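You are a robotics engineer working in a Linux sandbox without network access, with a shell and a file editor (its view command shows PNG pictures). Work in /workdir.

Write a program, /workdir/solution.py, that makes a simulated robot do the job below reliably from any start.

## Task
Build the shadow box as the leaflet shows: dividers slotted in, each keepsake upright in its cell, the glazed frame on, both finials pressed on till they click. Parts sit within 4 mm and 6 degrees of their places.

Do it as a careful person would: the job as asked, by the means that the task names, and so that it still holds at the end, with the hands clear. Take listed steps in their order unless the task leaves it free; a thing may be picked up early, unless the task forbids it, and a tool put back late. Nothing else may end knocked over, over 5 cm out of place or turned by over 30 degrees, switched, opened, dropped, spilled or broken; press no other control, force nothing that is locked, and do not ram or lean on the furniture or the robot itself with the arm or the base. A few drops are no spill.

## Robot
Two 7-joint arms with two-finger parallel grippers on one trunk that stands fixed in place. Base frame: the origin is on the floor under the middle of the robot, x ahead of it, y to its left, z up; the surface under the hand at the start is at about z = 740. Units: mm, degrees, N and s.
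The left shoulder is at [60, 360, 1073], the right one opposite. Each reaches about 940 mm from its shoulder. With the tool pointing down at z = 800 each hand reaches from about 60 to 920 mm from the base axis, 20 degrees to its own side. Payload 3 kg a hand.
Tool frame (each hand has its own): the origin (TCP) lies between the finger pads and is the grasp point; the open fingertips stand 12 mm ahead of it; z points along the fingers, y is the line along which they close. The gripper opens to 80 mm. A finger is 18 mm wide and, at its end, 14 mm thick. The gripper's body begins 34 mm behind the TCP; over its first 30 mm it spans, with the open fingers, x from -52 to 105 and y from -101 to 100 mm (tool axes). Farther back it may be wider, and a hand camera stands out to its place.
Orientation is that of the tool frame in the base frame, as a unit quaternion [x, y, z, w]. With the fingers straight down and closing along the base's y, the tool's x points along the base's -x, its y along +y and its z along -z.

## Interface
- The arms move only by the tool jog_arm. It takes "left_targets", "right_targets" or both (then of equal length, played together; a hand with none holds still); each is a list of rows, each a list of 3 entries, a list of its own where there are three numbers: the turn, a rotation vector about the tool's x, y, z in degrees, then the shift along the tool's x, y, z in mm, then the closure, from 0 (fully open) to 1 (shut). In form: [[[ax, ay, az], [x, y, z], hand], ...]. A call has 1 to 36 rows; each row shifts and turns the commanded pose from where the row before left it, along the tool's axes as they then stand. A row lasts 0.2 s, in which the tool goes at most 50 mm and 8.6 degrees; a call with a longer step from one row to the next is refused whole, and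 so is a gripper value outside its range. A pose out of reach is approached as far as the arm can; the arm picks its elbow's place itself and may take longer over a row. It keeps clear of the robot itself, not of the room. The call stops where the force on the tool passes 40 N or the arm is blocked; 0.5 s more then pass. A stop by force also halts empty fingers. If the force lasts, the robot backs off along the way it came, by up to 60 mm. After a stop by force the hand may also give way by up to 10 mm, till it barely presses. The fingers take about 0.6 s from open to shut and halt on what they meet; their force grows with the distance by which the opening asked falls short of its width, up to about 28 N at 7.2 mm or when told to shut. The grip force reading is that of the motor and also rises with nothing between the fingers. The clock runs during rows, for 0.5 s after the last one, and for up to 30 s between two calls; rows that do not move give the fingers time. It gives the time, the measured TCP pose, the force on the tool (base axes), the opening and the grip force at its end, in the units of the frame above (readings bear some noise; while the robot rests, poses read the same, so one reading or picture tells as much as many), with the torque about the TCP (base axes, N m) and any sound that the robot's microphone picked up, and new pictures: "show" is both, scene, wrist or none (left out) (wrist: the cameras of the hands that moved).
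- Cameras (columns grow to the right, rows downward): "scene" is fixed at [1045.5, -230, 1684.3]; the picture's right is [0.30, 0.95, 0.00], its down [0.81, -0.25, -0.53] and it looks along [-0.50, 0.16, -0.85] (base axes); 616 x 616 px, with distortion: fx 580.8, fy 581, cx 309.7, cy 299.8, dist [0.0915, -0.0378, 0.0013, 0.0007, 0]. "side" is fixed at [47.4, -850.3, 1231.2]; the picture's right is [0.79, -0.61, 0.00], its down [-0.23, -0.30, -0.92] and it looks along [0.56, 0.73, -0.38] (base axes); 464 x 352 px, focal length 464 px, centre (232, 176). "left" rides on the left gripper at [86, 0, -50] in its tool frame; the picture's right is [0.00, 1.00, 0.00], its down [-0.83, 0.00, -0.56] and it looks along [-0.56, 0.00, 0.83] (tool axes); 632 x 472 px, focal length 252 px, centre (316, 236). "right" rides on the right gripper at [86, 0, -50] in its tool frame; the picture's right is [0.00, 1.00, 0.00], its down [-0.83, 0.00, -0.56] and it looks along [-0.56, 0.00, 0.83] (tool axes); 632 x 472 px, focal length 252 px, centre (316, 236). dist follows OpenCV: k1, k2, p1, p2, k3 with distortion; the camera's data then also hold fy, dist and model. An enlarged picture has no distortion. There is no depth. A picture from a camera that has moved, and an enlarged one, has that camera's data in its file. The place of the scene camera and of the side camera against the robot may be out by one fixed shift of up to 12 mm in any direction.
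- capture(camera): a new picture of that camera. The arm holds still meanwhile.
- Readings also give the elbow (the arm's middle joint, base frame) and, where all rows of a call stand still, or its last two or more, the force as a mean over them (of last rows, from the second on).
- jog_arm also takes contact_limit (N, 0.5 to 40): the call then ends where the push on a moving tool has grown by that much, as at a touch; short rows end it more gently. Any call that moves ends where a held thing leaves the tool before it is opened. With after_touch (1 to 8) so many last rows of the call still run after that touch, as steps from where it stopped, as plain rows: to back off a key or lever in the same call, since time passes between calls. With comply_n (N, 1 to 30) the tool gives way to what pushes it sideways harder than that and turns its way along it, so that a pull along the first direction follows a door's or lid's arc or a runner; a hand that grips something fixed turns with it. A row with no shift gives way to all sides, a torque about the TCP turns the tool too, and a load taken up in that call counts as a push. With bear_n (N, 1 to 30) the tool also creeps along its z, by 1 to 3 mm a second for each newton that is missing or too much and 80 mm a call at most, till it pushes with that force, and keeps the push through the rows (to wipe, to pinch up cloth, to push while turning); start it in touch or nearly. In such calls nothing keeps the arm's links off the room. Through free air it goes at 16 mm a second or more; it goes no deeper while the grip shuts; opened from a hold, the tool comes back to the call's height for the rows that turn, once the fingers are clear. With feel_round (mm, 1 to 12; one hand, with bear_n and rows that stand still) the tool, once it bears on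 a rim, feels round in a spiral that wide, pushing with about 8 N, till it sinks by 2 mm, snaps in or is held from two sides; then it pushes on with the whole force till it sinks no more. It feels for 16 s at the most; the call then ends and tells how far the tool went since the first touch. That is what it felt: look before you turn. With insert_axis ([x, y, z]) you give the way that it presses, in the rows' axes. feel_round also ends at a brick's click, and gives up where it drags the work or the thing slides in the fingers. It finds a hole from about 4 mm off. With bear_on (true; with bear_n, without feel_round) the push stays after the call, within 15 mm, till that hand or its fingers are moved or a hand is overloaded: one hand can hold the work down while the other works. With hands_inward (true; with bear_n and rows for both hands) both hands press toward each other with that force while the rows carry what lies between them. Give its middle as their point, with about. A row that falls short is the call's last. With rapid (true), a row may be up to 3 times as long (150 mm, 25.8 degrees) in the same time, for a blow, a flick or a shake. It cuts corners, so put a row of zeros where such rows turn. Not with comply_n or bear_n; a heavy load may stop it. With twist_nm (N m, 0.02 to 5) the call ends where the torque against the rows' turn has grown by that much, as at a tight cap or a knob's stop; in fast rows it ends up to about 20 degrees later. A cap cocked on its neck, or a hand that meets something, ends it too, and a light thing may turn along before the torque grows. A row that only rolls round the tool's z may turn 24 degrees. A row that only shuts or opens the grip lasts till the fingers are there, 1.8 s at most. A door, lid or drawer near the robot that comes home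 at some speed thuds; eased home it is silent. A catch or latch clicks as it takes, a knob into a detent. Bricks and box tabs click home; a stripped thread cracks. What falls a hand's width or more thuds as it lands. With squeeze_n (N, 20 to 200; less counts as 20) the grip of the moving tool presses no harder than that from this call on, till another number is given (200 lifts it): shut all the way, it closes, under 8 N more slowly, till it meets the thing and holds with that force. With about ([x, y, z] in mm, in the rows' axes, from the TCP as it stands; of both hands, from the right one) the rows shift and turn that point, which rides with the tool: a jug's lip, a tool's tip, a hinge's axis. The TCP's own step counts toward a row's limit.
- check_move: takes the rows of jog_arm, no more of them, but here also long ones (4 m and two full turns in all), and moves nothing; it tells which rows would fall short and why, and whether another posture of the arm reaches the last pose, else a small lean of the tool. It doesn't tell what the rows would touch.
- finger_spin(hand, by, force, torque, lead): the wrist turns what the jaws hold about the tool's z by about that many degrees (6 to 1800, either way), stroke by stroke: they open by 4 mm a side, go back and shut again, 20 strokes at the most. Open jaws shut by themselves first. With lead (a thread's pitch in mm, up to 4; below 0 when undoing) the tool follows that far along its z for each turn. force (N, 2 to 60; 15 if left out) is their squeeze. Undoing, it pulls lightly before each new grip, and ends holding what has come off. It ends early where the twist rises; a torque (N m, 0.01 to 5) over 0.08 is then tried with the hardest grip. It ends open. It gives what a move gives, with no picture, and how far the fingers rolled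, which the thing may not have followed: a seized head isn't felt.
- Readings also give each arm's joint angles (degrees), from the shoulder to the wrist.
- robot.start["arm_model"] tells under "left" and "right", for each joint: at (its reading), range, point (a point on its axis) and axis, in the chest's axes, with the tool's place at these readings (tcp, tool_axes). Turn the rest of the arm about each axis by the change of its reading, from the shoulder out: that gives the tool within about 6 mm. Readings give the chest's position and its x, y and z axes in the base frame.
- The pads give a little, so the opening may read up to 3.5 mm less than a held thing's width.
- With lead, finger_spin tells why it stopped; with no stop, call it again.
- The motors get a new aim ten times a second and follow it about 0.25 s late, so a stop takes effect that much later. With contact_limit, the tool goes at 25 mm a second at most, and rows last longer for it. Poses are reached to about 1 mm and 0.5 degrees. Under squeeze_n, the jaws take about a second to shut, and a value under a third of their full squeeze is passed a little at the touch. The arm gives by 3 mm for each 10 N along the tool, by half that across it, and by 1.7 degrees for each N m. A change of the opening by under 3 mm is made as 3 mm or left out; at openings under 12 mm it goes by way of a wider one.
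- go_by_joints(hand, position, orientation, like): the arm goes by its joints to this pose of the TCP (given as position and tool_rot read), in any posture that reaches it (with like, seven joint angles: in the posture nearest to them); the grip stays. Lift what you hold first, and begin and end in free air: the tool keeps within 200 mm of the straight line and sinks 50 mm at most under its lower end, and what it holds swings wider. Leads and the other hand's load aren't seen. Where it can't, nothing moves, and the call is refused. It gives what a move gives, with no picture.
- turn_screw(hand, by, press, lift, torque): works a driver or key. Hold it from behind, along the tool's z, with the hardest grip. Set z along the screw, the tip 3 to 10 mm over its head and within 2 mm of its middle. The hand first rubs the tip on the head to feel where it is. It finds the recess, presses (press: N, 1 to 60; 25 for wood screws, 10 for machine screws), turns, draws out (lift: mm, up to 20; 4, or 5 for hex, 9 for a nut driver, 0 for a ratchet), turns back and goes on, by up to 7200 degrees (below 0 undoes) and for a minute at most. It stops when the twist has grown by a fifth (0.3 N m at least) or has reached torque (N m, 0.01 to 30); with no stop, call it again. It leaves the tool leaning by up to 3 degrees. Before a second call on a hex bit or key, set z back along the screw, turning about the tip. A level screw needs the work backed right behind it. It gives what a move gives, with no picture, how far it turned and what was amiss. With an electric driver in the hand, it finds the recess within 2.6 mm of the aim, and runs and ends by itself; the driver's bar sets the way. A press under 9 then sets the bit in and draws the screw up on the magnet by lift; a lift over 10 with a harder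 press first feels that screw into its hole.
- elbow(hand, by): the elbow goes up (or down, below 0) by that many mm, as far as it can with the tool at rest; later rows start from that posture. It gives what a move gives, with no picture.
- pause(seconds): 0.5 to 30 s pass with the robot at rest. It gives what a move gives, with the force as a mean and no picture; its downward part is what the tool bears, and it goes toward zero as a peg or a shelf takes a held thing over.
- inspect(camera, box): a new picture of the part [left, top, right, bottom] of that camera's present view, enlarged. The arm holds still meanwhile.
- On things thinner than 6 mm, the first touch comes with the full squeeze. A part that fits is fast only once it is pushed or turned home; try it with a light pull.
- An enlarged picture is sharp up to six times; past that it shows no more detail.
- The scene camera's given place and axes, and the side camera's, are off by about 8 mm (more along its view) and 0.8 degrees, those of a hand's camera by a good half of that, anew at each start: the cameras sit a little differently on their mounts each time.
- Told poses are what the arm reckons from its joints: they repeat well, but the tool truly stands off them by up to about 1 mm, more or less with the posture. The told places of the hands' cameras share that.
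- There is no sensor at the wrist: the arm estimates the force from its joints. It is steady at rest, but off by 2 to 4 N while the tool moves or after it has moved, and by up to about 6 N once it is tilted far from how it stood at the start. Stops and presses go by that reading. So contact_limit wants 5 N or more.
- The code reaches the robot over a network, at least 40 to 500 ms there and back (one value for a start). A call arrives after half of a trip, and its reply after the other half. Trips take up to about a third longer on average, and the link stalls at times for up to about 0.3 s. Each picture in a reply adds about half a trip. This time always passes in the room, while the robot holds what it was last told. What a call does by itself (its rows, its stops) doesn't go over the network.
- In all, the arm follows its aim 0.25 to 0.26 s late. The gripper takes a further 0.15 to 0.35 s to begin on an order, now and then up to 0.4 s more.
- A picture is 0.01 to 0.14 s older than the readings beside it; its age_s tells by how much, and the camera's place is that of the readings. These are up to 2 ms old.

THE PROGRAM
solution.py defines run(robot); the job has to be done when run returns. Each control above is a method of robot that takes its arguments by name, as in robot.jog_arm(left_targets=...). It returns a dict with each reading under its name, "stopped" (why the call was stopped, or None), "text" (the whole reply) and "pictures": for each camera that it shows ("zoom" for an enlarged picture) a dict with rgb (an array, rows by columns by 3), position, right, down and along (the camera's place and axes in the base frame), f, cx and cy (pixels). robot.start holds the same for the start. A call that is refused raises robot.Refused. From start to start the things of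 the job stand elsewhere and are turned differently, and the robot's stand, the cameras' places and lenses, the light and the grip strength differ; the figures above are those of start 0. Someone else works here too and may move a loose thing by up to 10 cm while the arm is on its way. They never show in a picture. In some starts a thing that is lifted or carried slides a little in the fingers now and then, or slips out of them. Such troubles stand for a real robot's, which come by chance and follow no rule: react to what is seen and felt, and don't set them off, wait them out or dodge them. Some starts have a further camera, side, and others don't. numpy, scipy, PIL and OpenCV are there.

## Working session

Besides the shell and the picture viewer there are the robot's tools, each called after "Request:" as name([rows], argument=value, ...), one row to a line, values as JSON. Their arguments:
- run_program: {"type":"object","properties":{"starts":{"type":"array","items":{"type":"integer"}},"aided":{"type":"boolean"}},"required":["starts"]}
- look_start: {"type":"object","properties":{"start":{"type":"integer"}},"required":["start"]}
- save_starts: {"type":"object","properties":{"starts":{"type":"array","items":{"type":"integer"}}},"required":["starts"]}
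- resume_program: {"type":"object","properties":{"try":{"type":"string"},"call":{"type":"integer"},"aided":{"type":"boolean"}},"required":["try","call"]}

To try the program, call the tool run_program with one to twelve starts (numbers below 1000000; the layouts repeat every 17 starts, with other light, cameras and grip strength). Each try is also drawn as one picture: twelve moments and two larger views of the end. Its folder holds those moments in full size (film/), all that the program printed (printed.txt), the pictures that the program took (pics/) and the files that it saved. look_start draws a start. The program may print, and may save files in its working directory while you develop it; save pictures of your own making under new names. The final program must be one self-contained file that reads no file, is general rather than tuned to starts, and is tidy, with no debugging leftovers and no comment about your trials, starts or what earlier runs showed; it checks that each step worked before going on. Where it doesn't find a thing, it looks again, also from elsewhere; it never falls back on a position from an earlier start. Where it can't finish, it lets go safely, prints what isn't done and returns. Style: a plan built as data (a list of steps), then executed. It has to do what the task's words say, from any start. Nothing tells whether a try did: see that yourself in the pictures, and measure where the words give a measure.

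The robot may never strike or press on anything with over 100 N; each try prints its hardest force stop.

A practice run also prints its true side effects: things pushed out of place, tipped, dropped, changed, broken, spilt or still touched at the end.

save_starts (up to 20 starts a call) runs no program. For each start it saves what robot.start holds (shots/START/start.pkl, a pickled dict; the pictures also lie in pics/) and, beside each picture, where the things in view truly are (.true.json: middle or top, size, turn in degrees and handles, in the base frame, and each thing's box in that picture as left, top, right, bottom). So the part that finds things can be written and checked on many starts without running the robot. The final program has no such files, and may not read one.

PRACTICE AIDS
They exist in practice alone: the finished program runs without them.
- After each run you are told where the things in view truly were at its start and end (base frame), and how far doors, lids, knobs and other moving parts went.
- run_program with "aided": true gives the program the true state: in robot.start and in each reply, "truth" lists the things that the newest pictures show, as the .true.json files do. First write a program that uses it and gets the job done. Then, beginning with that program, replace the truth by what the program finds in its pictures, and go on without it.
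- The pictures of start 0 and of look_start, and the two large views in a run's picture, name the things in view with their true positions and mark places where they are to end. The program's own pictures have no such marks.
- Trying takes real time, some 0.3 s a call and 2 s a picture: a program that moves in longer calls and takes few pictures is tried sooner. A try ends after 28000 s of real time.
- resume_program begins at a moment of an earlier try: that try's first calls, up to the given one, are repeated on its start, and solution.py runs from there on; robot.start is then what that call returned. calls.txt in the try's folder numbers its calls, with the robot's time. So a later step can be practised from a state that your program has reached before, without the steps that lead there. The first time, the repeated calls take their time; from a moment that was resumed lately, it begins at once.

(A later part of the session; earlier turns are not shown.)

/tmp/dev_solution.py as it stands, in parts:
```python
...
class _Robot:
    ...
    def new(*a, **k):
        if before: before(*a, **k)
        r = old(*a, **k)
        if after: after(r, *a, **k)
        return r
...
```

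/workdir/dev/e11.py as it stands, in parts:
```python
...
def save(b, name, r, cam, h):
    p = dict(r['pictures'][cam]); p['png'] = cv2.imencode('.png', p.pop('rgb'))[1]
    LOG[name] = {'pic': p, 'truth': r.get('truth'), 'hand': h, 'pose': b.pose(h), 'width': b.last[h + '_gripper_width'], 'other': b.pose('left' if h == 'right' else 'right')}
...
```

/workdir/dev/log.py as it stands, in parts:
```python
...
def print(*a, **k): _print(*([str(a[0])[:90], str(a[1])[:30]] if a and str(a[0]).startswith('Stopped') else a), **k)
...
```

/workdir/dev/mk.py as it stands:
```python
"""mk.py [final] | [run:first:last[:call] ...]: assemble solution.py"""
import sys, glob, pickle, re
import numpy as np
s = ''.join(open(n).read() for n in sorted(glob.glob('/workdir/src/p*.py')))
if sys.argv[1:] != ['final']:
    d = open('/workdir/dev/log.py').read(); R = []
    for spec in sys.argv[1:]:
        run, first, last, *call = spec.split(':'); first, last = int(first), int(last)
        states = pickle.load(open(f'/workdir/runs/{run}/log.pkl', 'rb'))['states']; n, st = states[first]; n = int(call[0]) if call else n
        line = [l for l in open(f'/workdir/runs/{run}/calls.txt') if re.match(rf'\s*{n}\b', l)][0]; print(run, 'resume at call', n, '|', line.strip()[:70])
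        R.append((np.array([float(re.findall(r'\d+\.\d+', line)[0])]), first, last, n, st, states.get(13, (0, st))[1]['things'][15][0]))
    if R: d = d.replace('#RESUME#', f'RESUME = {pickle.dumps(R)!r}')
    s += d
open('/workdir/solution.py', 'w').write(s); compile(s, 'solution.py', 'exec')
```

View /tmp/s3.png

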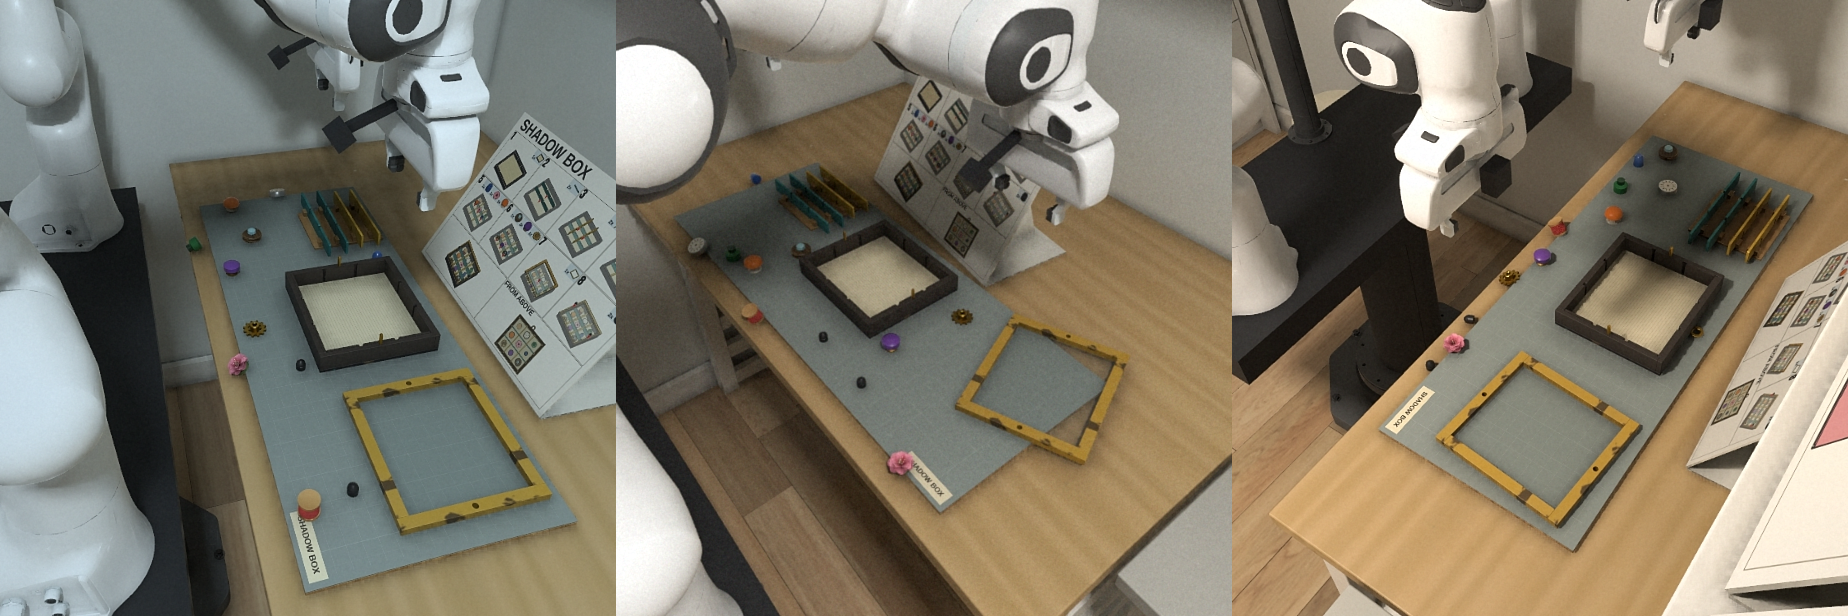

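```bash
cd /workdir; python - <<'E'
import glob,re
from PIL import Image, ImageDraw
for s,lo,hi in ((223,226,272),(228,181,232)):
    calls=[l.split() for l in open(f'runs/063_start{s}/calls.txt')]
    calls=[c for c in calls if c[3] in('capture','inspect')]
    pics=sorted([f for f in glob.glob(f'runs/063_start{s}/pics/*.png') if not f.split('/')[-1].startswith('000')],key=lambda f:int(f.split('/')[-1].split('_')[0]))
    print(len(calls),len(pics))
    sel=[(c,f) for c,f in zip(calls,pics) if lo<=int(f.split('/')[-1].split('_')[0])<=hi]
    W=Image.new('RGB',(5*380,3*290))
    for i,(c,f) in enumerate(sel[:15]):
        print(c,f)
        im=Image.open(f).convert('RGB'); im.thumbnail((380,290)); ImageDraw.Draw(im).text((3,3),f'{c[0]} {f[-13:]}',fill='red')
        W.paste(im,((i%5)*380,(i//5)*290))
    W.save(f'/tmp/d{s}.png')
    al=[l.split() for l in open(f'runs/063_start{s}/calls.txt')]
    a=int(sel[0][0][0]); b=int(sel[-1][0][0])
    print(' | '.join(f'{c[0]} {float(c[1])-float(p[1]):.1f} {c[3][:4]}' for p,c in zip(al[a-1:b],al[a:b+1])))
E
```

```text
222 222
['192', '344.5', 's', 'inspect'] runs/063_start223/pics/226_zoom.png
['194', '346.7', 's', 'inspect'] runs/063_start223/pics/228_zoom.png
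['198', '351.4', 's', 'inspect'] runs/063_start223/pics/232_zoom.png
['200', '353.9', 's', 'inspect'] runs/063_start223/pics/234_zoom.png
['207', '367.2', 's', 'capture'] runs/063_start223/pics/242_left.png
['214', '376.8', 's', 'inspect'] runs/063_start223/pics/249_zoom.png
['216', '379.2', 's', 'inspect'] runs/063_start223/pics/251_zoom.png
['220', '386.1', 's', 'inspect'] runs/063_start223/pics/256_zoom.png
['222', '388.1', 's', 'inspect'] runs/063_start223/pics/258_zoom.png
['224', '390.4', 's', 'inspect'] runs/063_start223/pics/260_zoom.png
['228', '398.5', 's', 'inspect'] runs/063_start223/pics/264_zoom.png
['230', '400.9', 's', 'inspect'] runs/063_start223/pics/266_zoom.png
['234', '410.3', 's', 'capture'] runs/063_start223/pics/271_left.png
193 2.2 jog_ | 194 0.0 insp | 195 0.6 chec | 196 0.1 chec | 197 4.0 jog_ | 198 0.0 insp | 199 2.4 jog_ | 200 0.1 insp | 201 5.0 jog_ | 202 2.8 jog_ | 203 1.4 jog_ | 204 1.3 jog_ | 205 1.4 jog_ | 206 1.3 jog_ | 207 0.1 capt | 208 2.0 jog_ | 209 1.4 jog_ | 210 0.7 jog_ | 211 0.8 jog_ | 212 0.0 chec | 213 4.6 jog_ | 214 0.1 insp | 215 2.4 jog_ | 216 0.0 insp | 217 0.7 chec | 218 3.9 jog_ | 219 2.2 jog_ | 220 0.1 insp | 221 2.0 jog_ | 222 0.0 insp | 223 2.2 jog_ | 224 0.1 insp | 225 4.0 chec | 226 0.1 chec | 227 3.9 jog_ | 228 0.1 insp | 229 2.4 jog_ | 230 0.0 insp | 231 5.2 jog_ | 232 2.8 jog_ | 233 1.3 jog_ | 234 0.1 capt | 235 2.7 jog_
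222 222
['152', '295.0', 's', 'inspect'] runs/063_start228/pics/181_zoom.png
['154', '297.8', 's', 'inspect'] runs/063_start228/pics/183_zoom.png
['158', '303.2', 's', 'inspect'] runs/063_start228/pics/187_zoom.png
['160', '306.1', 's', 'inspect'] runs/063_start228/pics/190_zoom.png
['167', '320.7', 's', 'capture'] runs/063_start228/pics/197_left.png
['176', '334.8', 's', 'inspect'] runs/063_start228/pics/207_zoom.png
['178', '337.7', 's', 'inspect'] runs/063_start228/pics/209_zoom.png
['182', '345.0', 's', 'inspect'] runs/063_start228/pics/214_zoom.png
['184', '347.5', 's', 'inspect'] runs/063_start228/pics/216_zoom.png
['186', '350.2', 's', 'inspect'] runs/063_start228/pics/218_zoom.png
['190', '360.6', 's', 'inspect'] runs/063_start228/pics/222_zoom.png
['192', '363.5', 's', 'inspect'] runs/063_start228/pics/225_zoom.png
['198', '376.7', 's', 'capture'] runs/063_start228/pics/231_left.png
153 2.6 jog_ | 154 0.2 insp | 155 0.8 chec | 156 0.2 chec | 157 4.1 jog_ | 158 0.3 insp | 159 2.7 jog_ | 160 0.2 insp | 161 5.3 jog_ | 162 3.0 jog_ | 163 1.5 jog_ | 164 1.5 jog_ | 165 1.6 jog_ | 166 1.5 jog_ | 167 0.2 capt | 168 2.5 jog_ | 169 1.8 jog_ | 170 1.3 jog_ | 171 1.3 jog_ | 172 1.0 jog_ | 173 0.9 jog_ | 174 0.2 chec | 175 4.8 jog_ | 176 0.3 insp | 177 2.6 jog_ | 178 0.3 insp | 179 0.7 chec | 180 4.0 jog_ | 181 2.3 jog_ | 182 0.3 insp | 183 2.3 jog_ | 184 0.2 insp | 185 2.5 jog_ | 186 0.2 insp | 187 6.0 chec | 188 0.2 chec | 189 3.9 jog_ | 190 0.3 insp | 191 2.6 jog_ | 192 0.3 insp | 193 5.3 jog_ | 194 3.0 jog_ | 195 1.5 jog_ | 196 1.6 jog_ | 197 1.6 jog_ | 198 0.2 capt | 199 2.5 jog_
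```

View /tmp/d223.png

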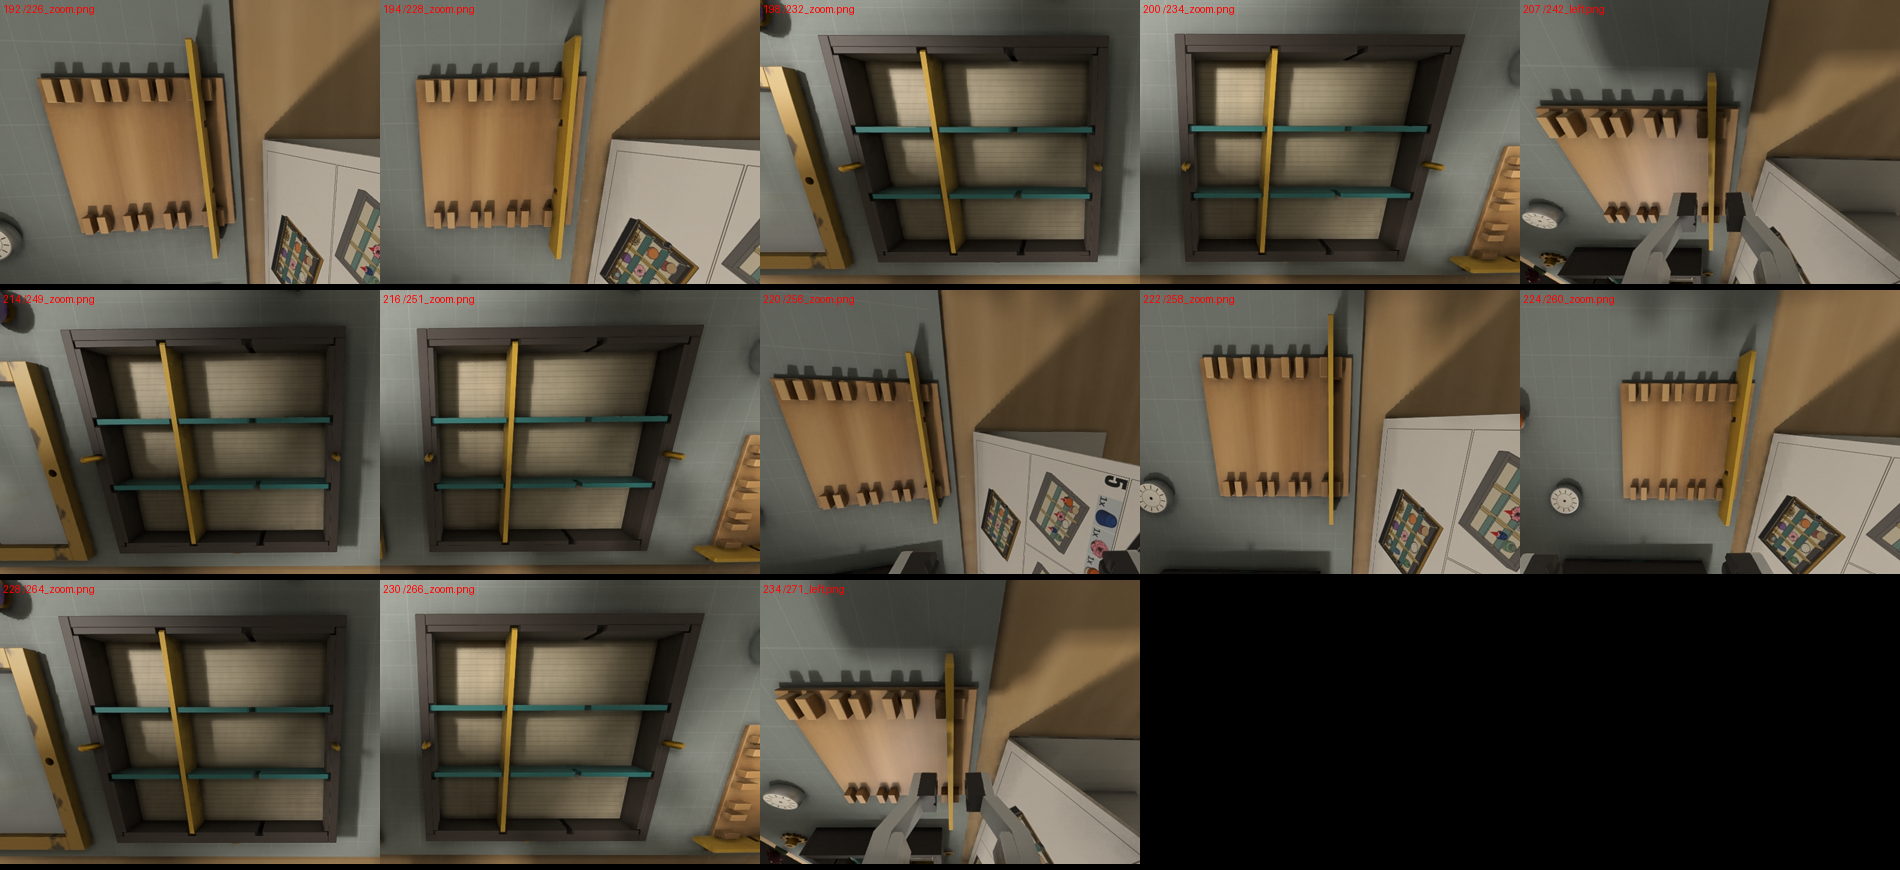

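View /tmp/d228.png

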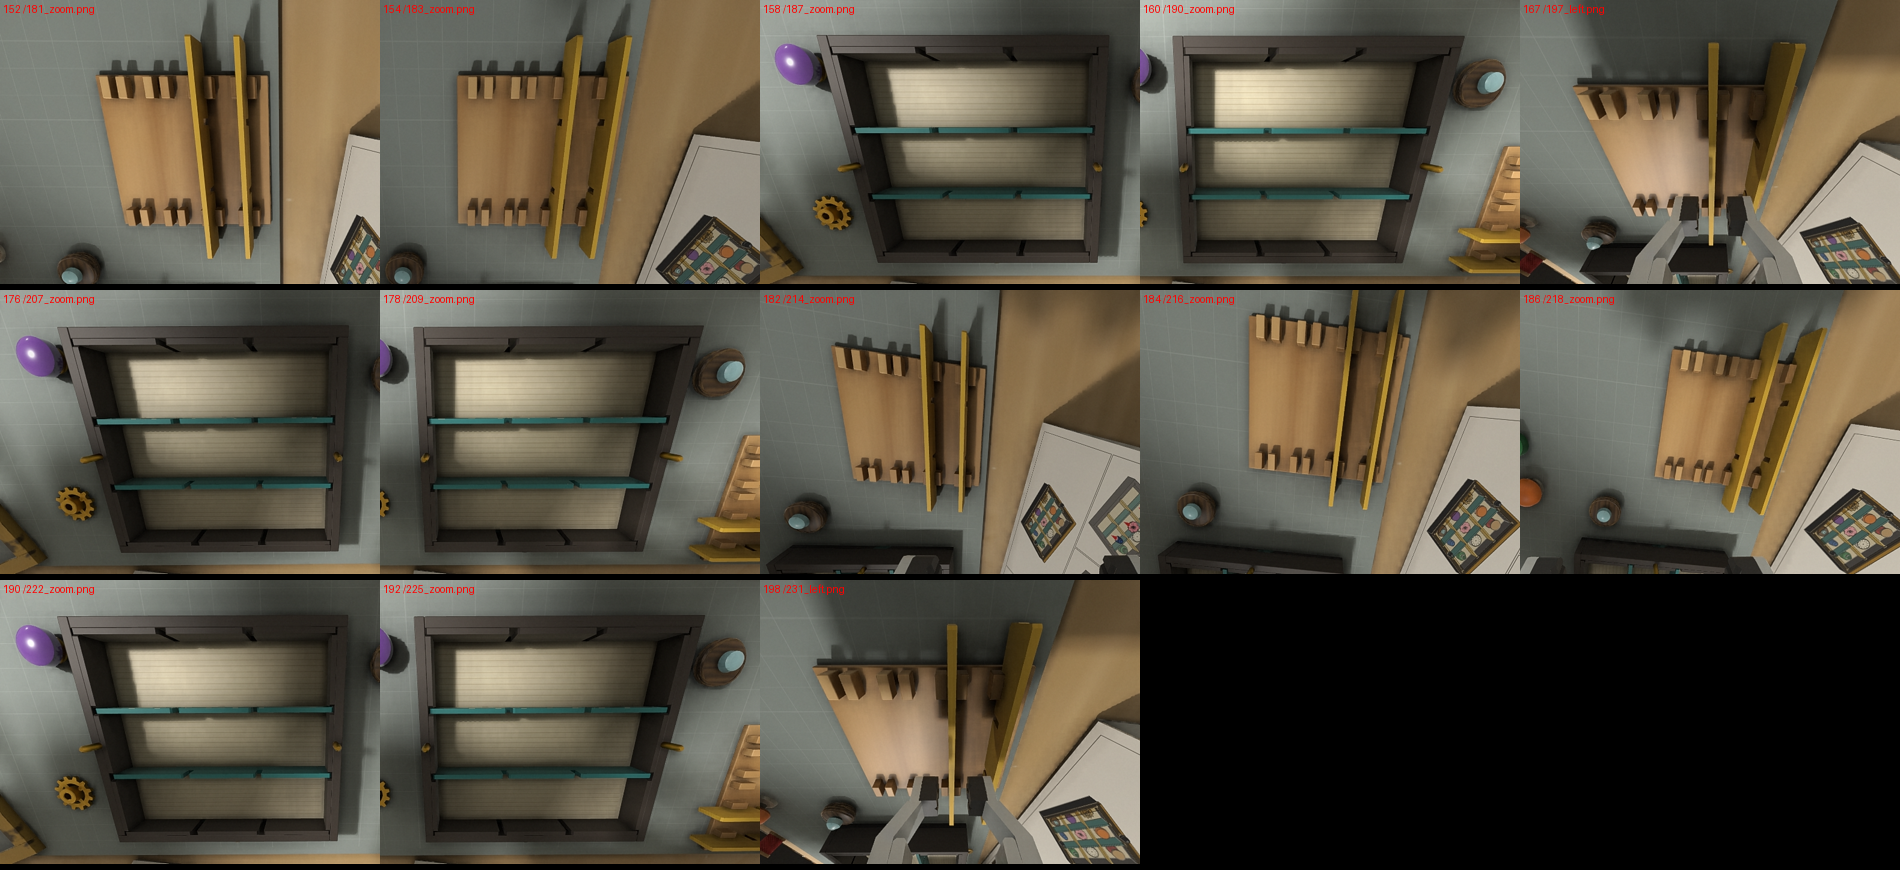

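```bash
cd /workdir; cp solution.py final_063.py; md5sum solution.py; cat > solution.py <<'E'
def run(robot):
    print(robot.start['text'])
    for camera in ('scene', 'side', 'left'):
        try:
            robot.capture(camera=camera)
        except robot.Refused as e:
            print(e)
E
python - <<'E'
al=[l.split() for l in open('/workdir/runs/063_start226/calls.txt')]
print(' | '.join(f'{c[0]} {float(c[1])-float(p[1]):.1f} {c[3][:4]}' for p,c in zip(al[630:720],al[631:721])))
E
sed -n '/^class Arm/,/^# -----/p' final_063.py
```

```text
aa6af416642113faee06aa30eedde804  solution.py
632 0.1 insp | 633 2.1 jog_ | 634 0.2 insp | 635 2.1 jog_ | 636 0.1 insp | 637 1.3 chec | 638 2.4 jog_ | 639 0.1 insp | 640 2.5 jog_ | 641 0.2 insp | 642 2.4 chec | 643 2.2 jog_ | 644 0.1 insp | 645 2.5 jog_ | 646 0.2 insp | 647 0.7 chec | 648 0.1 chec | 649 2.2 jog_ | 650 4.0 jog_ | 651 1.9 jog_ | 652 0.1 insp | 653 2.5 jog_ | 654 0.1 insp | 655 4.3 jog_ | 656 3.4 jog_ | 657 1.4 jog_ | 658 1.4 jog_ | 659 1.5 jog_ | 660 1.4 jog_ | 661 0.2 capt | 662 1.7 jog_ | 663 1.8 jog_ | 664 1.3 jog_ | 665 3.8 jog_ | 666 0.8 jog_ | 667 1.4 jog_ | 668 1.4 jog_ | 669 1.5 jog_ | 670 2.2 jog_ | 671 7.8 jog_ | 672 6.7 jog_ | 673 1.2 jog_ | 674 7.8 jog_ | 675 6.5 jog_ | 676 1.0 jog_ | 677 1.3 jog_ | 678 1.8 jog_ | 679 0.1 chec | 680 4.9 jog_ | 681 0.1 insp | 682 2.5 jog_ | 683 0.1 insp | 684 0.6 chec | 685 2.5 jog_ | 686 0.1 insp | 687 2.5 jog_ | 688 0.1 insp | 689 2.1 chec | 690 2.8 jog_ | 691 0.1 insp | 692 2.2 jog_ | 693 0.1 insp | 694 2.1 jog_ | 695 0.1 insp | 696 2.7 jog_ | 697 3.6 jog_ | 698 2.5 jog_ | 699 0.1 insp | 700 2.6 chec | 701 0.1 chec | 702 0.9 elbo | 703 2.6 jog_ | 704 3.6 jog_ | 705 1.9 jog_ | 706 0.2 insp | 707 2.4 jog_ | 708 0.2 insp | 709 3.5 jog_ | 710 3.4 jog_ | 711 1.5 jog_ | 712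 1.4 jog_ | 713 1.4 jog_ | 714 1.4 jog_ | 715 0.2 insp | 716 2.4 jog_ | 717 1.6 jog_ | 718 1.2 jog_ | 719 3.7 jog_ | 720 0.1 capt | 721 1.0 jog_
class Arm:
    """One arm: where it is aimed, what it reads, what it holds and how its camera sits."""

    def __init__(self, robot, name):
        self.robot, self.name = robot, name
        self.side = 1 if name == 'left' else -1
        self.shoulder = robot.start['chest position'] + SHOULDER * (1, self.side, 1)
        self.mount, self.white_balance = Pose(), np.ones(3, np.float32)
        self.load, self.clicks, self.stuck = None, 0, False
        self.read(robot.start)
        self.aim, self.width = self.measured, OPEN
        self.first_view = View(robot.start['pictures'][name], self)
        self.lens = self.measured.inverse @ self.first_view.told

    def read(self, reply):
        *axis, cosine = reply[f'{self.name}_tool_rot']
        angle = 2 * math.degrees(math.atan2(np.linalg.norm(axis), cosine))
        self.measured = Pose(reply[f'{self.name}_position'], turn(unit(axis) * angle))
        self.opening = reply[f'{self.name}_gripper_width']
        self.elbow, self.joints = np.array(reply[f'{self.name}_elbow']), reply[f'{self.name}_joint angles']
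        self.clicks += any(sound in str(reply.get('heard')) for sound in ('snap', 'click'))
        return reply

    def holds(self):
        return self.load is not None and self.opening > max(self.load.opening - 3, self.load.opening / 2)

    def load_hulls(self):
        """The convex parts of what it holds, in the base frame."""
        if not self.load:
            return []
        kind = self.load.thing.kind
        return [(self.measured @ self.load.pose)(part) for part in kind.solids or [kind.points]]

    def attitude(self, pose):
        """The swing of the fingers from straight down, and the hand's yaw within its wrist's range."""
        tip = swing(-Z, pose.R[:, 2])
        yaw = Pose(R=turn(-tip) @ pose.R @ pointing_down()).yaw
        return np.array([*tip, wrapped(yaw, -80 * self.side)])

    def wrist(self, pose):
        """The way from the shoulder to the wrist."""
        fingers = pose.R[:, 2]
        flange = pose.p - FLANGE * fingers - self.shoulder
        return flange - 88 * unit(flange - fingers * (flange @ fingers))

    def reaches(self, pose, margin=11):
        """Whether the pose lies within the arm's reach."""
        turned = abs(self.attitude(pose)[3] + 80 * self.side)
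        return 228 < np.linalg.norm(self.wrist(pose)) < STRETCHED - margin and turned < 150

    def bend(self, pose):
        """By how much the fingers point below the forearm's line while the elbow is up."""
        wrist = self.wrist(pose)
        span = np.linalg.norm(wrist)
        cosine = min(1, (FOREARM ** 2 + span ** 2 - UPPER_ARM ** 2) / (2 * FOREARM * span))
        below = turn(unit(np.cross(Z, wrist)) * (math.degrees(math.acos(cosine)) + 102)) @ wrist
        return 90 - angle_between(pose.R[:, 2], below)

    def raise_elbow(self):
        """Bring back an elbow that has swung sideways, unless that would flip the wrist over."""
        swung = abs(self.joints[2]) > 35 or (self.elbow - self.shoulder)[1] * self.side > 45
        if swung and self.bend(self.aim) > 10:
            self.read(self.robot.elbow(hand=self.name, by=250))

    @property
    def wound_up(self):
        """Whether a move has fallen short, or the shoulder or the wrist has turned half round."""
        return self.stuck or max(abs(self.joints[2]), abs(self.joints[4])) > 90

    def unwind(self):
        """Go by the joints from high over the table to a plain posture, if there is a way."""
        with contextlib.suppress(self.robot.Refused):
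            self.read(self.robot.go_by_joints(hand=self.name, position=[600, 300 * self.side, 1000],
                                              orientation=[0, 1, 0, 0], like=PLAIN_POSTURE))
        self.aim, self.stuck = self.measured, False

    def rows(self, way, pace, spin, sink=8.0):
        """Rows that lead from the present aim through these poses; down among the things, they sink slowly."""
        rows, last = [], self.aim
        for goal in way:
            start, first, change = last, self.attitude(last), self.attitude(goal) - self.attitude(last)
            descent = min(start.p[2], AMONG_THINGS) - goal.p[2]
            count = math.ceil(max(np.linalg.norm(goal.p - start.p) / pace, np.linalg.norm(change) / spin,
                                  descent / sink, 0.01))
            for share in np.arange(1, count + 1) / count:
                *tip, yaw = first + change * share
                pose = Pose(start.p + (goal.p - start.p) * share, turn(tip) @ pointing_down(yaw))
                step, last = last.inverse @ pose, pose
                rows.append([np.degrees(cv2.Rodrigues(step.R)[0].ravel()).tolist(), step.p.tolist(),
                             1 - float(self.width) / OPEN])
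        return rows

    def can_follow(self, way):
        reply = self.robot.check_move(**{f'{self.name}_targets': self.rows(way, 400, 45, 400)})
        return f'{self.name} hand would fall short' not in reply

    def move(self, *way, pace=45.0, spin=8.0, rest=0, **options):
        """Go through these poses and stay for `rest` rows; gives the reason if the move ended early."""
        rows = self.rows([*way, *way[-1:] * rest], pace, spin)
        for first in range(0, len(rows), 36):
            reply = self.read(self.robot.jog_arm(**{f'{self.name}_targets': rows[first:first + 36]}, **options))
            stop = reply['stopped']
            if 'out of reach' in reply['text']:
                stop, self.stuck = f'the {self.name} hand fell short', True
            if stop:
                break
        self.aim = self.measured if stop or 'bear_n' in options else way[-1]
        return stop

    def grip(self, width):
        self.width = width
        self.move(self.aim, rest=2)

    def look(self, points=None):
        """A view from the hand's camera, enlarged to these points if any are given."""
        if points is None:
            return View(self.robot.capture(camera=self.name)['pictures'][self.name], self)
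        whole = self.first_view.size
        pixels = np.clip(self.first_view.project(points, self.measured @ self.lens @ self.mount), 0, whole)
        size = whole * np.clip((np.ptp(pixels, axis=0) / whole).max(), 1 / 6, 1)
        low = np.clip((pixels.min(0) + pixels.max(0) - size) / 2, 0, whole - size)
        box = [int(edge) for edge in (*low, *(low + size))]
        return View(self.robot.inspect(camera=self.name, box=box)['pictures']['zoom'], self)


# ---------------------------------------------------------------- what stands where
```

Request:
resume_program(try="063_start223", call=209)

```text
start 223: the program ran to its end; ended at 371 s after 3 calls; force stops 0; side effects: none; picture: runs/064_start223/film.png
truly, at the start (base frame, mm): shadow box case middle [599.0, 0.0, 774.0], turned -90.0 degrees; long teal divider middle [594.0, 270.0, 766.0], turned -90.0 degrees; short yellow divider middle [662.0, 270.0, 766.0], turned -90.0 degrees; long teal divider middle [628.0, 270.0, 766.0], turned -90.0 degrees; short yellow divider middle [696.0, 270.0, 766.0], turned -90.0 degrees; red cotton reel middle [404.0, -351.0, 760.0], turned -147.0 degrees; white watch face middle [506.0, 202.0, 753.0], turned 19.0 degrees; tiny green ink bottle middle [416.0, -81.0, 760.0], turned 164.0 degrees; orange toadstool middle [456.0, 298.0, 761.0], turned -46.0 degrees; pink cast rose middle [375.0, 9.0, 753.0], turned 77.0 degrees; blue thimble middle [372.0, 206.0, 751.0], turned -144.0 degrees; gold cog middle [440.0, 70.0, 754.0], turned -90.0 degrees; purple china knob middle [468.0, -182.0, 759.0], turned -120.0 degrees; small brown nest middle [373.0, 139.0, 756.0], turned -34.0 degrees; glazed gold frame middle [610.0, -275.0, 754.0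], turned -90.0 degrees; black finial middle [437.0, -275.0, 756.0], turned 143.0 degrees
truly, at the end (base frame, mm): shadow box case middle [600.0, 0.0, 774.0], turned -90.0 degrees; long teal divider middle [561.0, 0.0, 767.0], turned -90.0 degrees; short yellow divider middle [591.0, -33.0, 767.0], turned 0.0 degrees; long teal divider middle [619.0, 1.0, 767.0], turned -90.0 degrees; short yellow divider middle [698.0, 271.0, 766.0], turned -89.0 degrees; red cotton reel middle [404.0, -351.0, 760.0], turned -147.0 degrees; white watch face middle [506.0, 202.0, 753.0], turned 19.0 degrees; tiny green ink bottle middle [416.0, -81.0, 760.0], turned 164.0 degrees; orange toadstool middle [456.0, 298.0, 761.0], turned -46.0 degrees; pink cast rose middle [375.0, 9.0, 753.0], turned 77.0 degrees; blue thimble middle [372.0, 206.0, 751.0], turned -144.0 degrees; gold cog middle [440.0, 70.0, 754.0], turned -90.0 degrees; purple china knob middle [468.0, -182.0, 759.0], turned -120.0 degrees; small brown nest middle [373.0, 139.0, 756.0], turned -34.0 degrees; glazed gold frame middle [610.0, -275.0, 754.0], turned -90.0 degrees; black finial middle [437.0, -275.0, 756.0], turned 143.0 degrees
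time_s: 370.6
left_position: [697.5, 287.9, 784.0]
left_tool_rot: [0.698, 0.716, 0.003, 0.001]
left_ft_force: [-1.1, -0.2, 0.3]
left_ft_torque: [-0.2, -0.23, 0.16]
left_gripper_width: 18.6
left_finger_force: 0.1
left_joint angles: [-8.0, 41.7, 15.0, 104.8, -17.4, 35.5, -71.0]
left_elbow: [330.1, 377.0, 1256.0]
right_position: [589.6, -410.4, 950.3]
right_tool_rot: [0.002, 1.0, 0.0, 0.0]
right_ft_force: [-0.3, 2.8, 0.1]
right_ft_torque: [-0.24, 0.16, -0.01]
right_gripper_width: 80.0
right_finger_force: 0.0
right_joint angles: [-1.4, 6.7, -4.1, 129.5, 0.7, 43.9, -5.7]
right_elbow: [177.9, -369.1, 1377.0]
left joints allow a turn about the tool's z of: [160.0, -230.0]
chest position: [0.2, -0.1, 1072.9]
chest axes: [[1.0, 0.0, 0.0], [0.0, 1.0, 0.0], [0.0, 0.0, 1.0]]
stopped in row 4 (left hand): the force on the tool changed by as much as was asked; the commanded pose now lies on the row's line, as far along as the tool got
```

```bash
cd /workdir; cp final_063.py solution.py; md5sum solution.py; ls runs | cut -c1-3 | sort | uniq -c | tail -8; for f in runs/06[0-2]_start*/log.txt runs/05[6-9]_start*/log.txt; do grep -n -i "passed\|force on the tool pass\|blocked\|overload" $f | cut -c1-260 | sed "s|^|$(echo $f | cut -d/ -f2) |"; done | head -40
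```

```text
aa6af416642113faee06aa30eedde804  solution.py
      1 057
      1 058
      1 059
      1 060
      1 061
     12 062
     12 063
      1 064
062_start210 460:[863]       jog right {} [420.6, -327.1, 803.6] F [-2.1, 0.1, 4.0] w 16.1 ['stopped in row 3 (right hand): the force on the tool passed its limit at 115 N (the readings are from after the stop); the commanded pose is now the measured one']
062_start210 461:[863]   SETBACK stopped in row 3 (right hand): the force on the tool passed its limit at 115 N (the readings are from after the stop); the commanded pose is now the measured one
062_start210 462:[867]       jog right {} [420.1, -325.8, 804.4] F [0.3, -0.6, 2.3] w 16.0 ['stopped in row 2 (right hand): the force on the tool passed its limit at 69 N (the readings are from after the stop); the commanded pose is now the measured one']
062_start210 463:[867]   SETBACK stopped in row 2 (right hand): the force on the tool passed its limit at 69 N (the readings are from after the stop); the commanded pose is now the measured one
062_start212 446:[907]       jog right {'contact_limit': 7} [425.9, -336.3, 759.9] F [-0.1, -1.8, -0.6] w 29.1 ['stopped in row 8 (right hand): the force on the tool passed its limit at 40 N (the readings are from after the stop); the commanded pose is now the measured one
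059_start199 226:[1245]       jog left {'bear_n': 6} [435.3, 78.3, 779.8] F [0.4, 1.6, 0.4] w 9.9 ['stopped in row 9 (left hand): the force on the tool passed its limit at 40 N (the readings are from after the stop); the commanded pose is now the measured one']
```

```bash
cd /workdir; cat dev/log.py
```

```text
# ================================================================ DEV ONLY
import pickle, time, traceback, functools
np.set_printoptions(suppress=True, precision=1, linewidth=200)
_J = []; _F = None; _T = {}; _N = [0, 0.0]; _V = []; _SUM = []
def _log(*a): print(f'[{_N[0]}]', *a, file=_F, flush=True)
def _P(p): return 'None' if p is None else f'{p.p} yaw {p.yaw:.1f} tilt {p.tilt:.1f}'
class _Robot:
    def __init__(s, r): s._r = r; s.start = r.start; s.Refused = r.Refused; s._note(r.start)
    def _note(s, r):
        if r.get('truth'):
            _T['now'] = r['truth']
    def __getattr__(s, n):
        def f(**k):
            try: r = getattr(s._r, n)(**k)
            except s.Refused as e: _log('      REFUSED', n, str(e)[:300]); _SUM.append('REFUSED'); _N[0] += 1; raise
            _N[0] += 1; s._note(r)
            extra = [l.replace('the force on the tool changed by as much as was asked; the commanded pose now lies on the ', 'TOUCH ')[:300] for l in r['text'].split('\n') if not l.startswith(('left_', 'right_', 'chest', 'time_s', 'stops so')) and 'joints allow' not in l and l.strip()]
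            if n == 'go_by_joints': _log('      UNWIND', _J[-1][2 + (k['hand'] == 'right')][3], r[k['hand'] + '_joint angles'], r[k['hand'] + '_position'], extra); _SUM.append('U')
            if n in ('jog_arm', 'elbow', 'go_by_joints'): _J.append((_N[0], n, *[(r[h + '_position'], r[h + '_tool_rot'], r[h + '_elbow'], r[h + '_joint angles']) for h in ('left', 'right')]))
            if n == 'elbow': _log('      elbow', k, _J[-2][2 + (k['hand'] == 'right')][2], r[k['hand'] + '_elbow'], extra)
            if any('leant' in e for e in extra) and 'LEANT' not in _SUM: _SUM.append('LEANT')
            if n == 'jog_arm':
                h = 'left' if 'left_targets' in k else 'right'; o = {a: b for a, b in k.items() if 'targets' not in a}
                if extra or o: _log('      jog', h, o, r[h + '_position'], 'F', r[h + '_ft_force'], 'w', r[h + '_gripper_width'], extra)
            elif n == 'check_move' and any('short' in x for x in r): _log('      check', r['text'][:160].replace('\n', ' '))
            return r
        return f
_KEY = {'ink bottle': 'bottle', 'watch face': 'watch', 'cotton reel': 'reel', 'china knob': 'knob', 'glazed frame': 'frame', 'long divider': 'teal', 'short divider': 'yellow'}
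def _truth(kind, pose):
    ts = [t for t in _T.get('now', []) if _KEY.get(kind.name, kind.name) in t['name']]
    if not ts or pose is None: return ''
    m = pose(kind.middle if kind is not CASE else (0, 9.5, 26.5)); t = min(ts, key=lambda t: np.linalg.norm(m - t['centre']))
    return f"ERR {m - t['centre']} true tilt {t['tilt']} yaw {t['yaw']}"
def _wrap(owner, name, after=None, before=None):
    old = owner[name] if isinstance(owner, dict) else getattr(owner, name)
    def new(*a, **k):
        if before: before(*a, **k)
        r = old(*a, **k)
        if after: after(r, *a, **k)
        return r
    if isinstance(owner, dict): owner[name] = new
    else: setattr(owner, name, new)
def _vinit(r, v, picture, arm):
    p = dict(picture); p['png'] = cv2.imencode('.png', p.pop('rgb'))[1]; v.n = _N[0]
    v.rec = dict(pic=p, n=_N[0], hand=arm.name, tool=(v.tool.p, v.tool.R), opening=v.opening, load=v.load, truth=_T.get('now')); _V.append(v.rec)
_wrap(View, '__init__', _vinit)
_wrap(Setback, '__init__', lambda r, s, *a: (_log('  SETBACK', *a), _SUM.append(f'{_N[0]}:' + str(a[0]).replace('the ', '')[:40])))
_wrap(globals(), 'calibrate', lambda r, arm, *a: _log('  calibrate', arm.name, _P(r[0]), f'q {r[1]:.2f}', r[2].p))
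_FITS = []
def _fe(r, kind, pose, views, reach, *a, **k):
    _log('    edges', kind.name, [v.n for v in views], 'shift', r[0].p - pose.p, f'{r[0].yaw - pose.yaw:.2f} tilt {r[0].tilt:.1f} q {r[1]:.2f}', _truth(kind, r[0]))
    _FITS.append(dict(kind=kind.name, start=(pose.p, pose.R), end=(r[0].p, r[0].R), views=[v.n for v in views], reach=reach))
_wrap(globals(), 'fit_edges', _fe)
def _fr(r, patches, pose, reach, *a):
    kind = patches[0].kind
    _log('    round', kind.name, [p.view.n for p in patches], 'shift', r(kind.middle) - pose(kind.middle), f'tilt {r.tilt:.0f} like', np.array([p.likeness(r) for p in patches]), _truth(kind, r))
    _FITS.append(dict(kind=kind.name, start=(pose.p, pose.R), end=(r.p, r.R), views=[p.view.n for p in patches], reach=reach, known=[(t.kind.name, t.pose.p, t.pose.R) for t in _T['b'].scene.known()]))
_wrap(globals(), 'fit_round', _fr)
def _fd(r, patches, pose):
    kind = patches[0].kind
    _log('    divider', kind.name, [p.view.n for p in patches], 'shift', r(kind.middle) - pose(kind.middle), _P(r), 'like', np.array([p.likeness(r) for p in patches]), _truth(kind, r))
_wrap(globals(), 'fit_fallen', _fd)
_wrap(Builder, 'take_over', lambda r, s, t, tr: _log('  handed', [(a.name, a.elbow, a.joints) for a in s.arms]), lambda s, t, tr: _SUM.append(f'{_N[0]}:relay'))
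_wrap(Surveyor, '__init__', lambda r, s, *a: _T.__setitem__('b', s))
_wrap(Surveyor, 'assign', lambda r, s, t, *a: _log('  assign', t.kind.name, r, _P(t.pose)))
_wrap(Builder, 'slide', before=lambda s, t, g: (_log('  SLIDE', t.kind.name, g - t.pose.p), _SUM.append(f'{_N[0]}:slide')))
_wrap(Builder, 'set_aside', before=lambda s, t, *a: (_log('  ASIDE', t.kind.name), _SUM.append(f'{_N[0]}:aside {t.kind.name}')))
_wrap(Surveyor, 'examine', lambda r, s, t, *a, **k: _log('  examined', t.kind.name, _P(t.pose), _truth(t.kind, t.pose)))
_wrap(Builder, 'misplacement', lambda r, s, t, p: _log('  misplacement', np.array(r)))
def _state(s):
    return dict(arms={a.name: (a.mount.p, a.mount.R, a.white_balance) for a in s.arms}, mat=s.scene.mat and (s.scene.mat.p, s.scene.mat.R),
                things=[[q and (q.p, q.R) for q in (t.pose, t.place)] for t in (s.scene.case, s.scene.rack, *s.scene.parts)])
_STATES = {}
def _step(s, step):
    i = PLAN.index(step) if step in PLAN else 13; _log('STEP', i, step)
    if i in _STATES: _SUM.append(f'{_N[0]}:redo {step.kind.name[:6]}')
    _STATES.setdefault(i, (_N[0], _state(s)))
_wrap(Surveyor, 'shift_of', lambda r, s, t, v: _log('    shift_of', t.kind.name, r[:2] if r[2] < 9 else 'UNSEEN'))
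_wrap(Surveyor, 'settle', lambda r, s, k, ps, p: _log('    settle', len(ps), _P(r), 'up ratio', round(evidence(ps, r) / (1e-9 + evidence(ps, p)), 3)))
_wrap(Builder, 'carry_out', before=_step)
_wrap(Builder, 'pick_up', lambda r, s, t, tr: _log('  picked', f'w {tr.arm.opening}', 'short', tr.arm.load.pose.inverse.p - tr.grip.pose.p),
      lambda s, t, tr: _log('  transfer', tr.arm.name, f'cost {tr.cost:.1f} open {tr.opening} drop {tr.drop}', 'grip', tr.grip.pose.p, 'pick', tr.pick.p, tr.arm.attitude(tr.pick), 'put', tr.put.p, tr.arm.attitude(tr.put)))
_wrap(Builder, 'align', lambda r, s, arm, g: _log('    align', arm.measured.p - g.p, (arm.attitude(arm.measured) - arm.attitude(g)).round(2).tolist(), 'aim', arm.aim.p - g.p))
def _final(rb):
    b = _T['b']; T = rb.capture(camera='scene')['truth']; c = [t for t in T if 'case' in t['name']]
    if not c or not b.scene.case.pose: return _SUM.insert(0, 'NO CASE SEEN')
    c = c[0]; C = Pose.level(*c['centre'][:2], 748, wrapped(c['yaw'], b.scene.case.pose.yaw, 180)) @ Pose((0, -9.5, 0)); out = []
    for st in PLAN:
        g = (C @ st.place)(st.kind.middle); ts = [t for t in T if _KEY.get(st.kind.name, st.kind.name) in t['name']]
        if not ts: out.append(st.kind.name[:6] + '?'); continue
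        t = min(ts, key=lambda t: np.linalg.norm(g - t['centre'])); e = t['centre'] - g
        _log('FINAL', st.kind.name, e, t['tilt'])
        if 2.5 < np.linalg.norm(e) < 60 or (t['tilt'] > 3 and np.linalg.norm(e) < 60): out.append(f"{st.kind.name[:6]}{e}t{t['tilt']}")
    _SUM.insert(0, 'FINAL ' + ' '.join(out))
_run = run
_print = print
def print(*a, **k): _print(*([str(a[0])[:90], str(a[1])[:30]] if a and str(a[0]).startswith('Stopped') else a), **k)
RESUME = None
#RESUME#
def run(robot):
    global _F, PLAN
    _F = open('log.txt', 'w'); t0 = time.time(); _T['now'] = None; _T.pop('now')
    if RESUME:
        _, first, LAST, n, st, HOME = min(pickle.loads(RESUME), key=lambda r: np.abs(r[0] - np.r_[robot.start['time_s'], robot.start['left_position'], robot.start['right_position']][:len(r[0])]).sum()); _N[0] = n
        def bearings(s):
            for a in s.arms: a.mount = Pose(*st['arms'][a.name][:2]); a.white_balance = st['arms'][a.name][2]
            s.scene.mat = Pose(*st['mat'])
            for t, (p, q) in zip((s.scene.case, s.scene.rack, *s.scene.parts), st['things']): t.pose, t.place = p and Pose(*p), q and Pose(*q)
            s.todo = PLAN[first:LAST + 1]; s.scene.frame.home = Pose(*HOME) if HOME else None
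            if 'HOOK' in globals(): HOOK(s)
        Surveyor.get_bearings = bearings
    try:
        rb = _Robot(robot)
        if RESUME: rb.start = dict(robot.pause(seconds=0.5), pictures={h: robot.capture(camera=h)['pictures'][h] for h in ('left', 'right')})
        _run(rb)
        if 'now' in _T: _final(rb)
    except Exception: _log(traceback.format_exc()); print(traceback.format_exc()[-600:])
    finally:
        pickle.dump(dict(views=_V, joints=_J, fits=_FITS, states=_STATES, end=_state(_T['b'])), open('log.pkl', 'wb'))
        print(f'{time.time() - t0:.0f}s cpu {time.process_time():.0f}s n {_N[0]}', '; '.join(_SUM)[:330])
```

```bash
cd /workdir; python dev/mk.py; head -c $(wc -c < final_063.py) solution.py | cmp - final_063.py && echo "same source, plus logging"
```

```text
same source, plus logging
```

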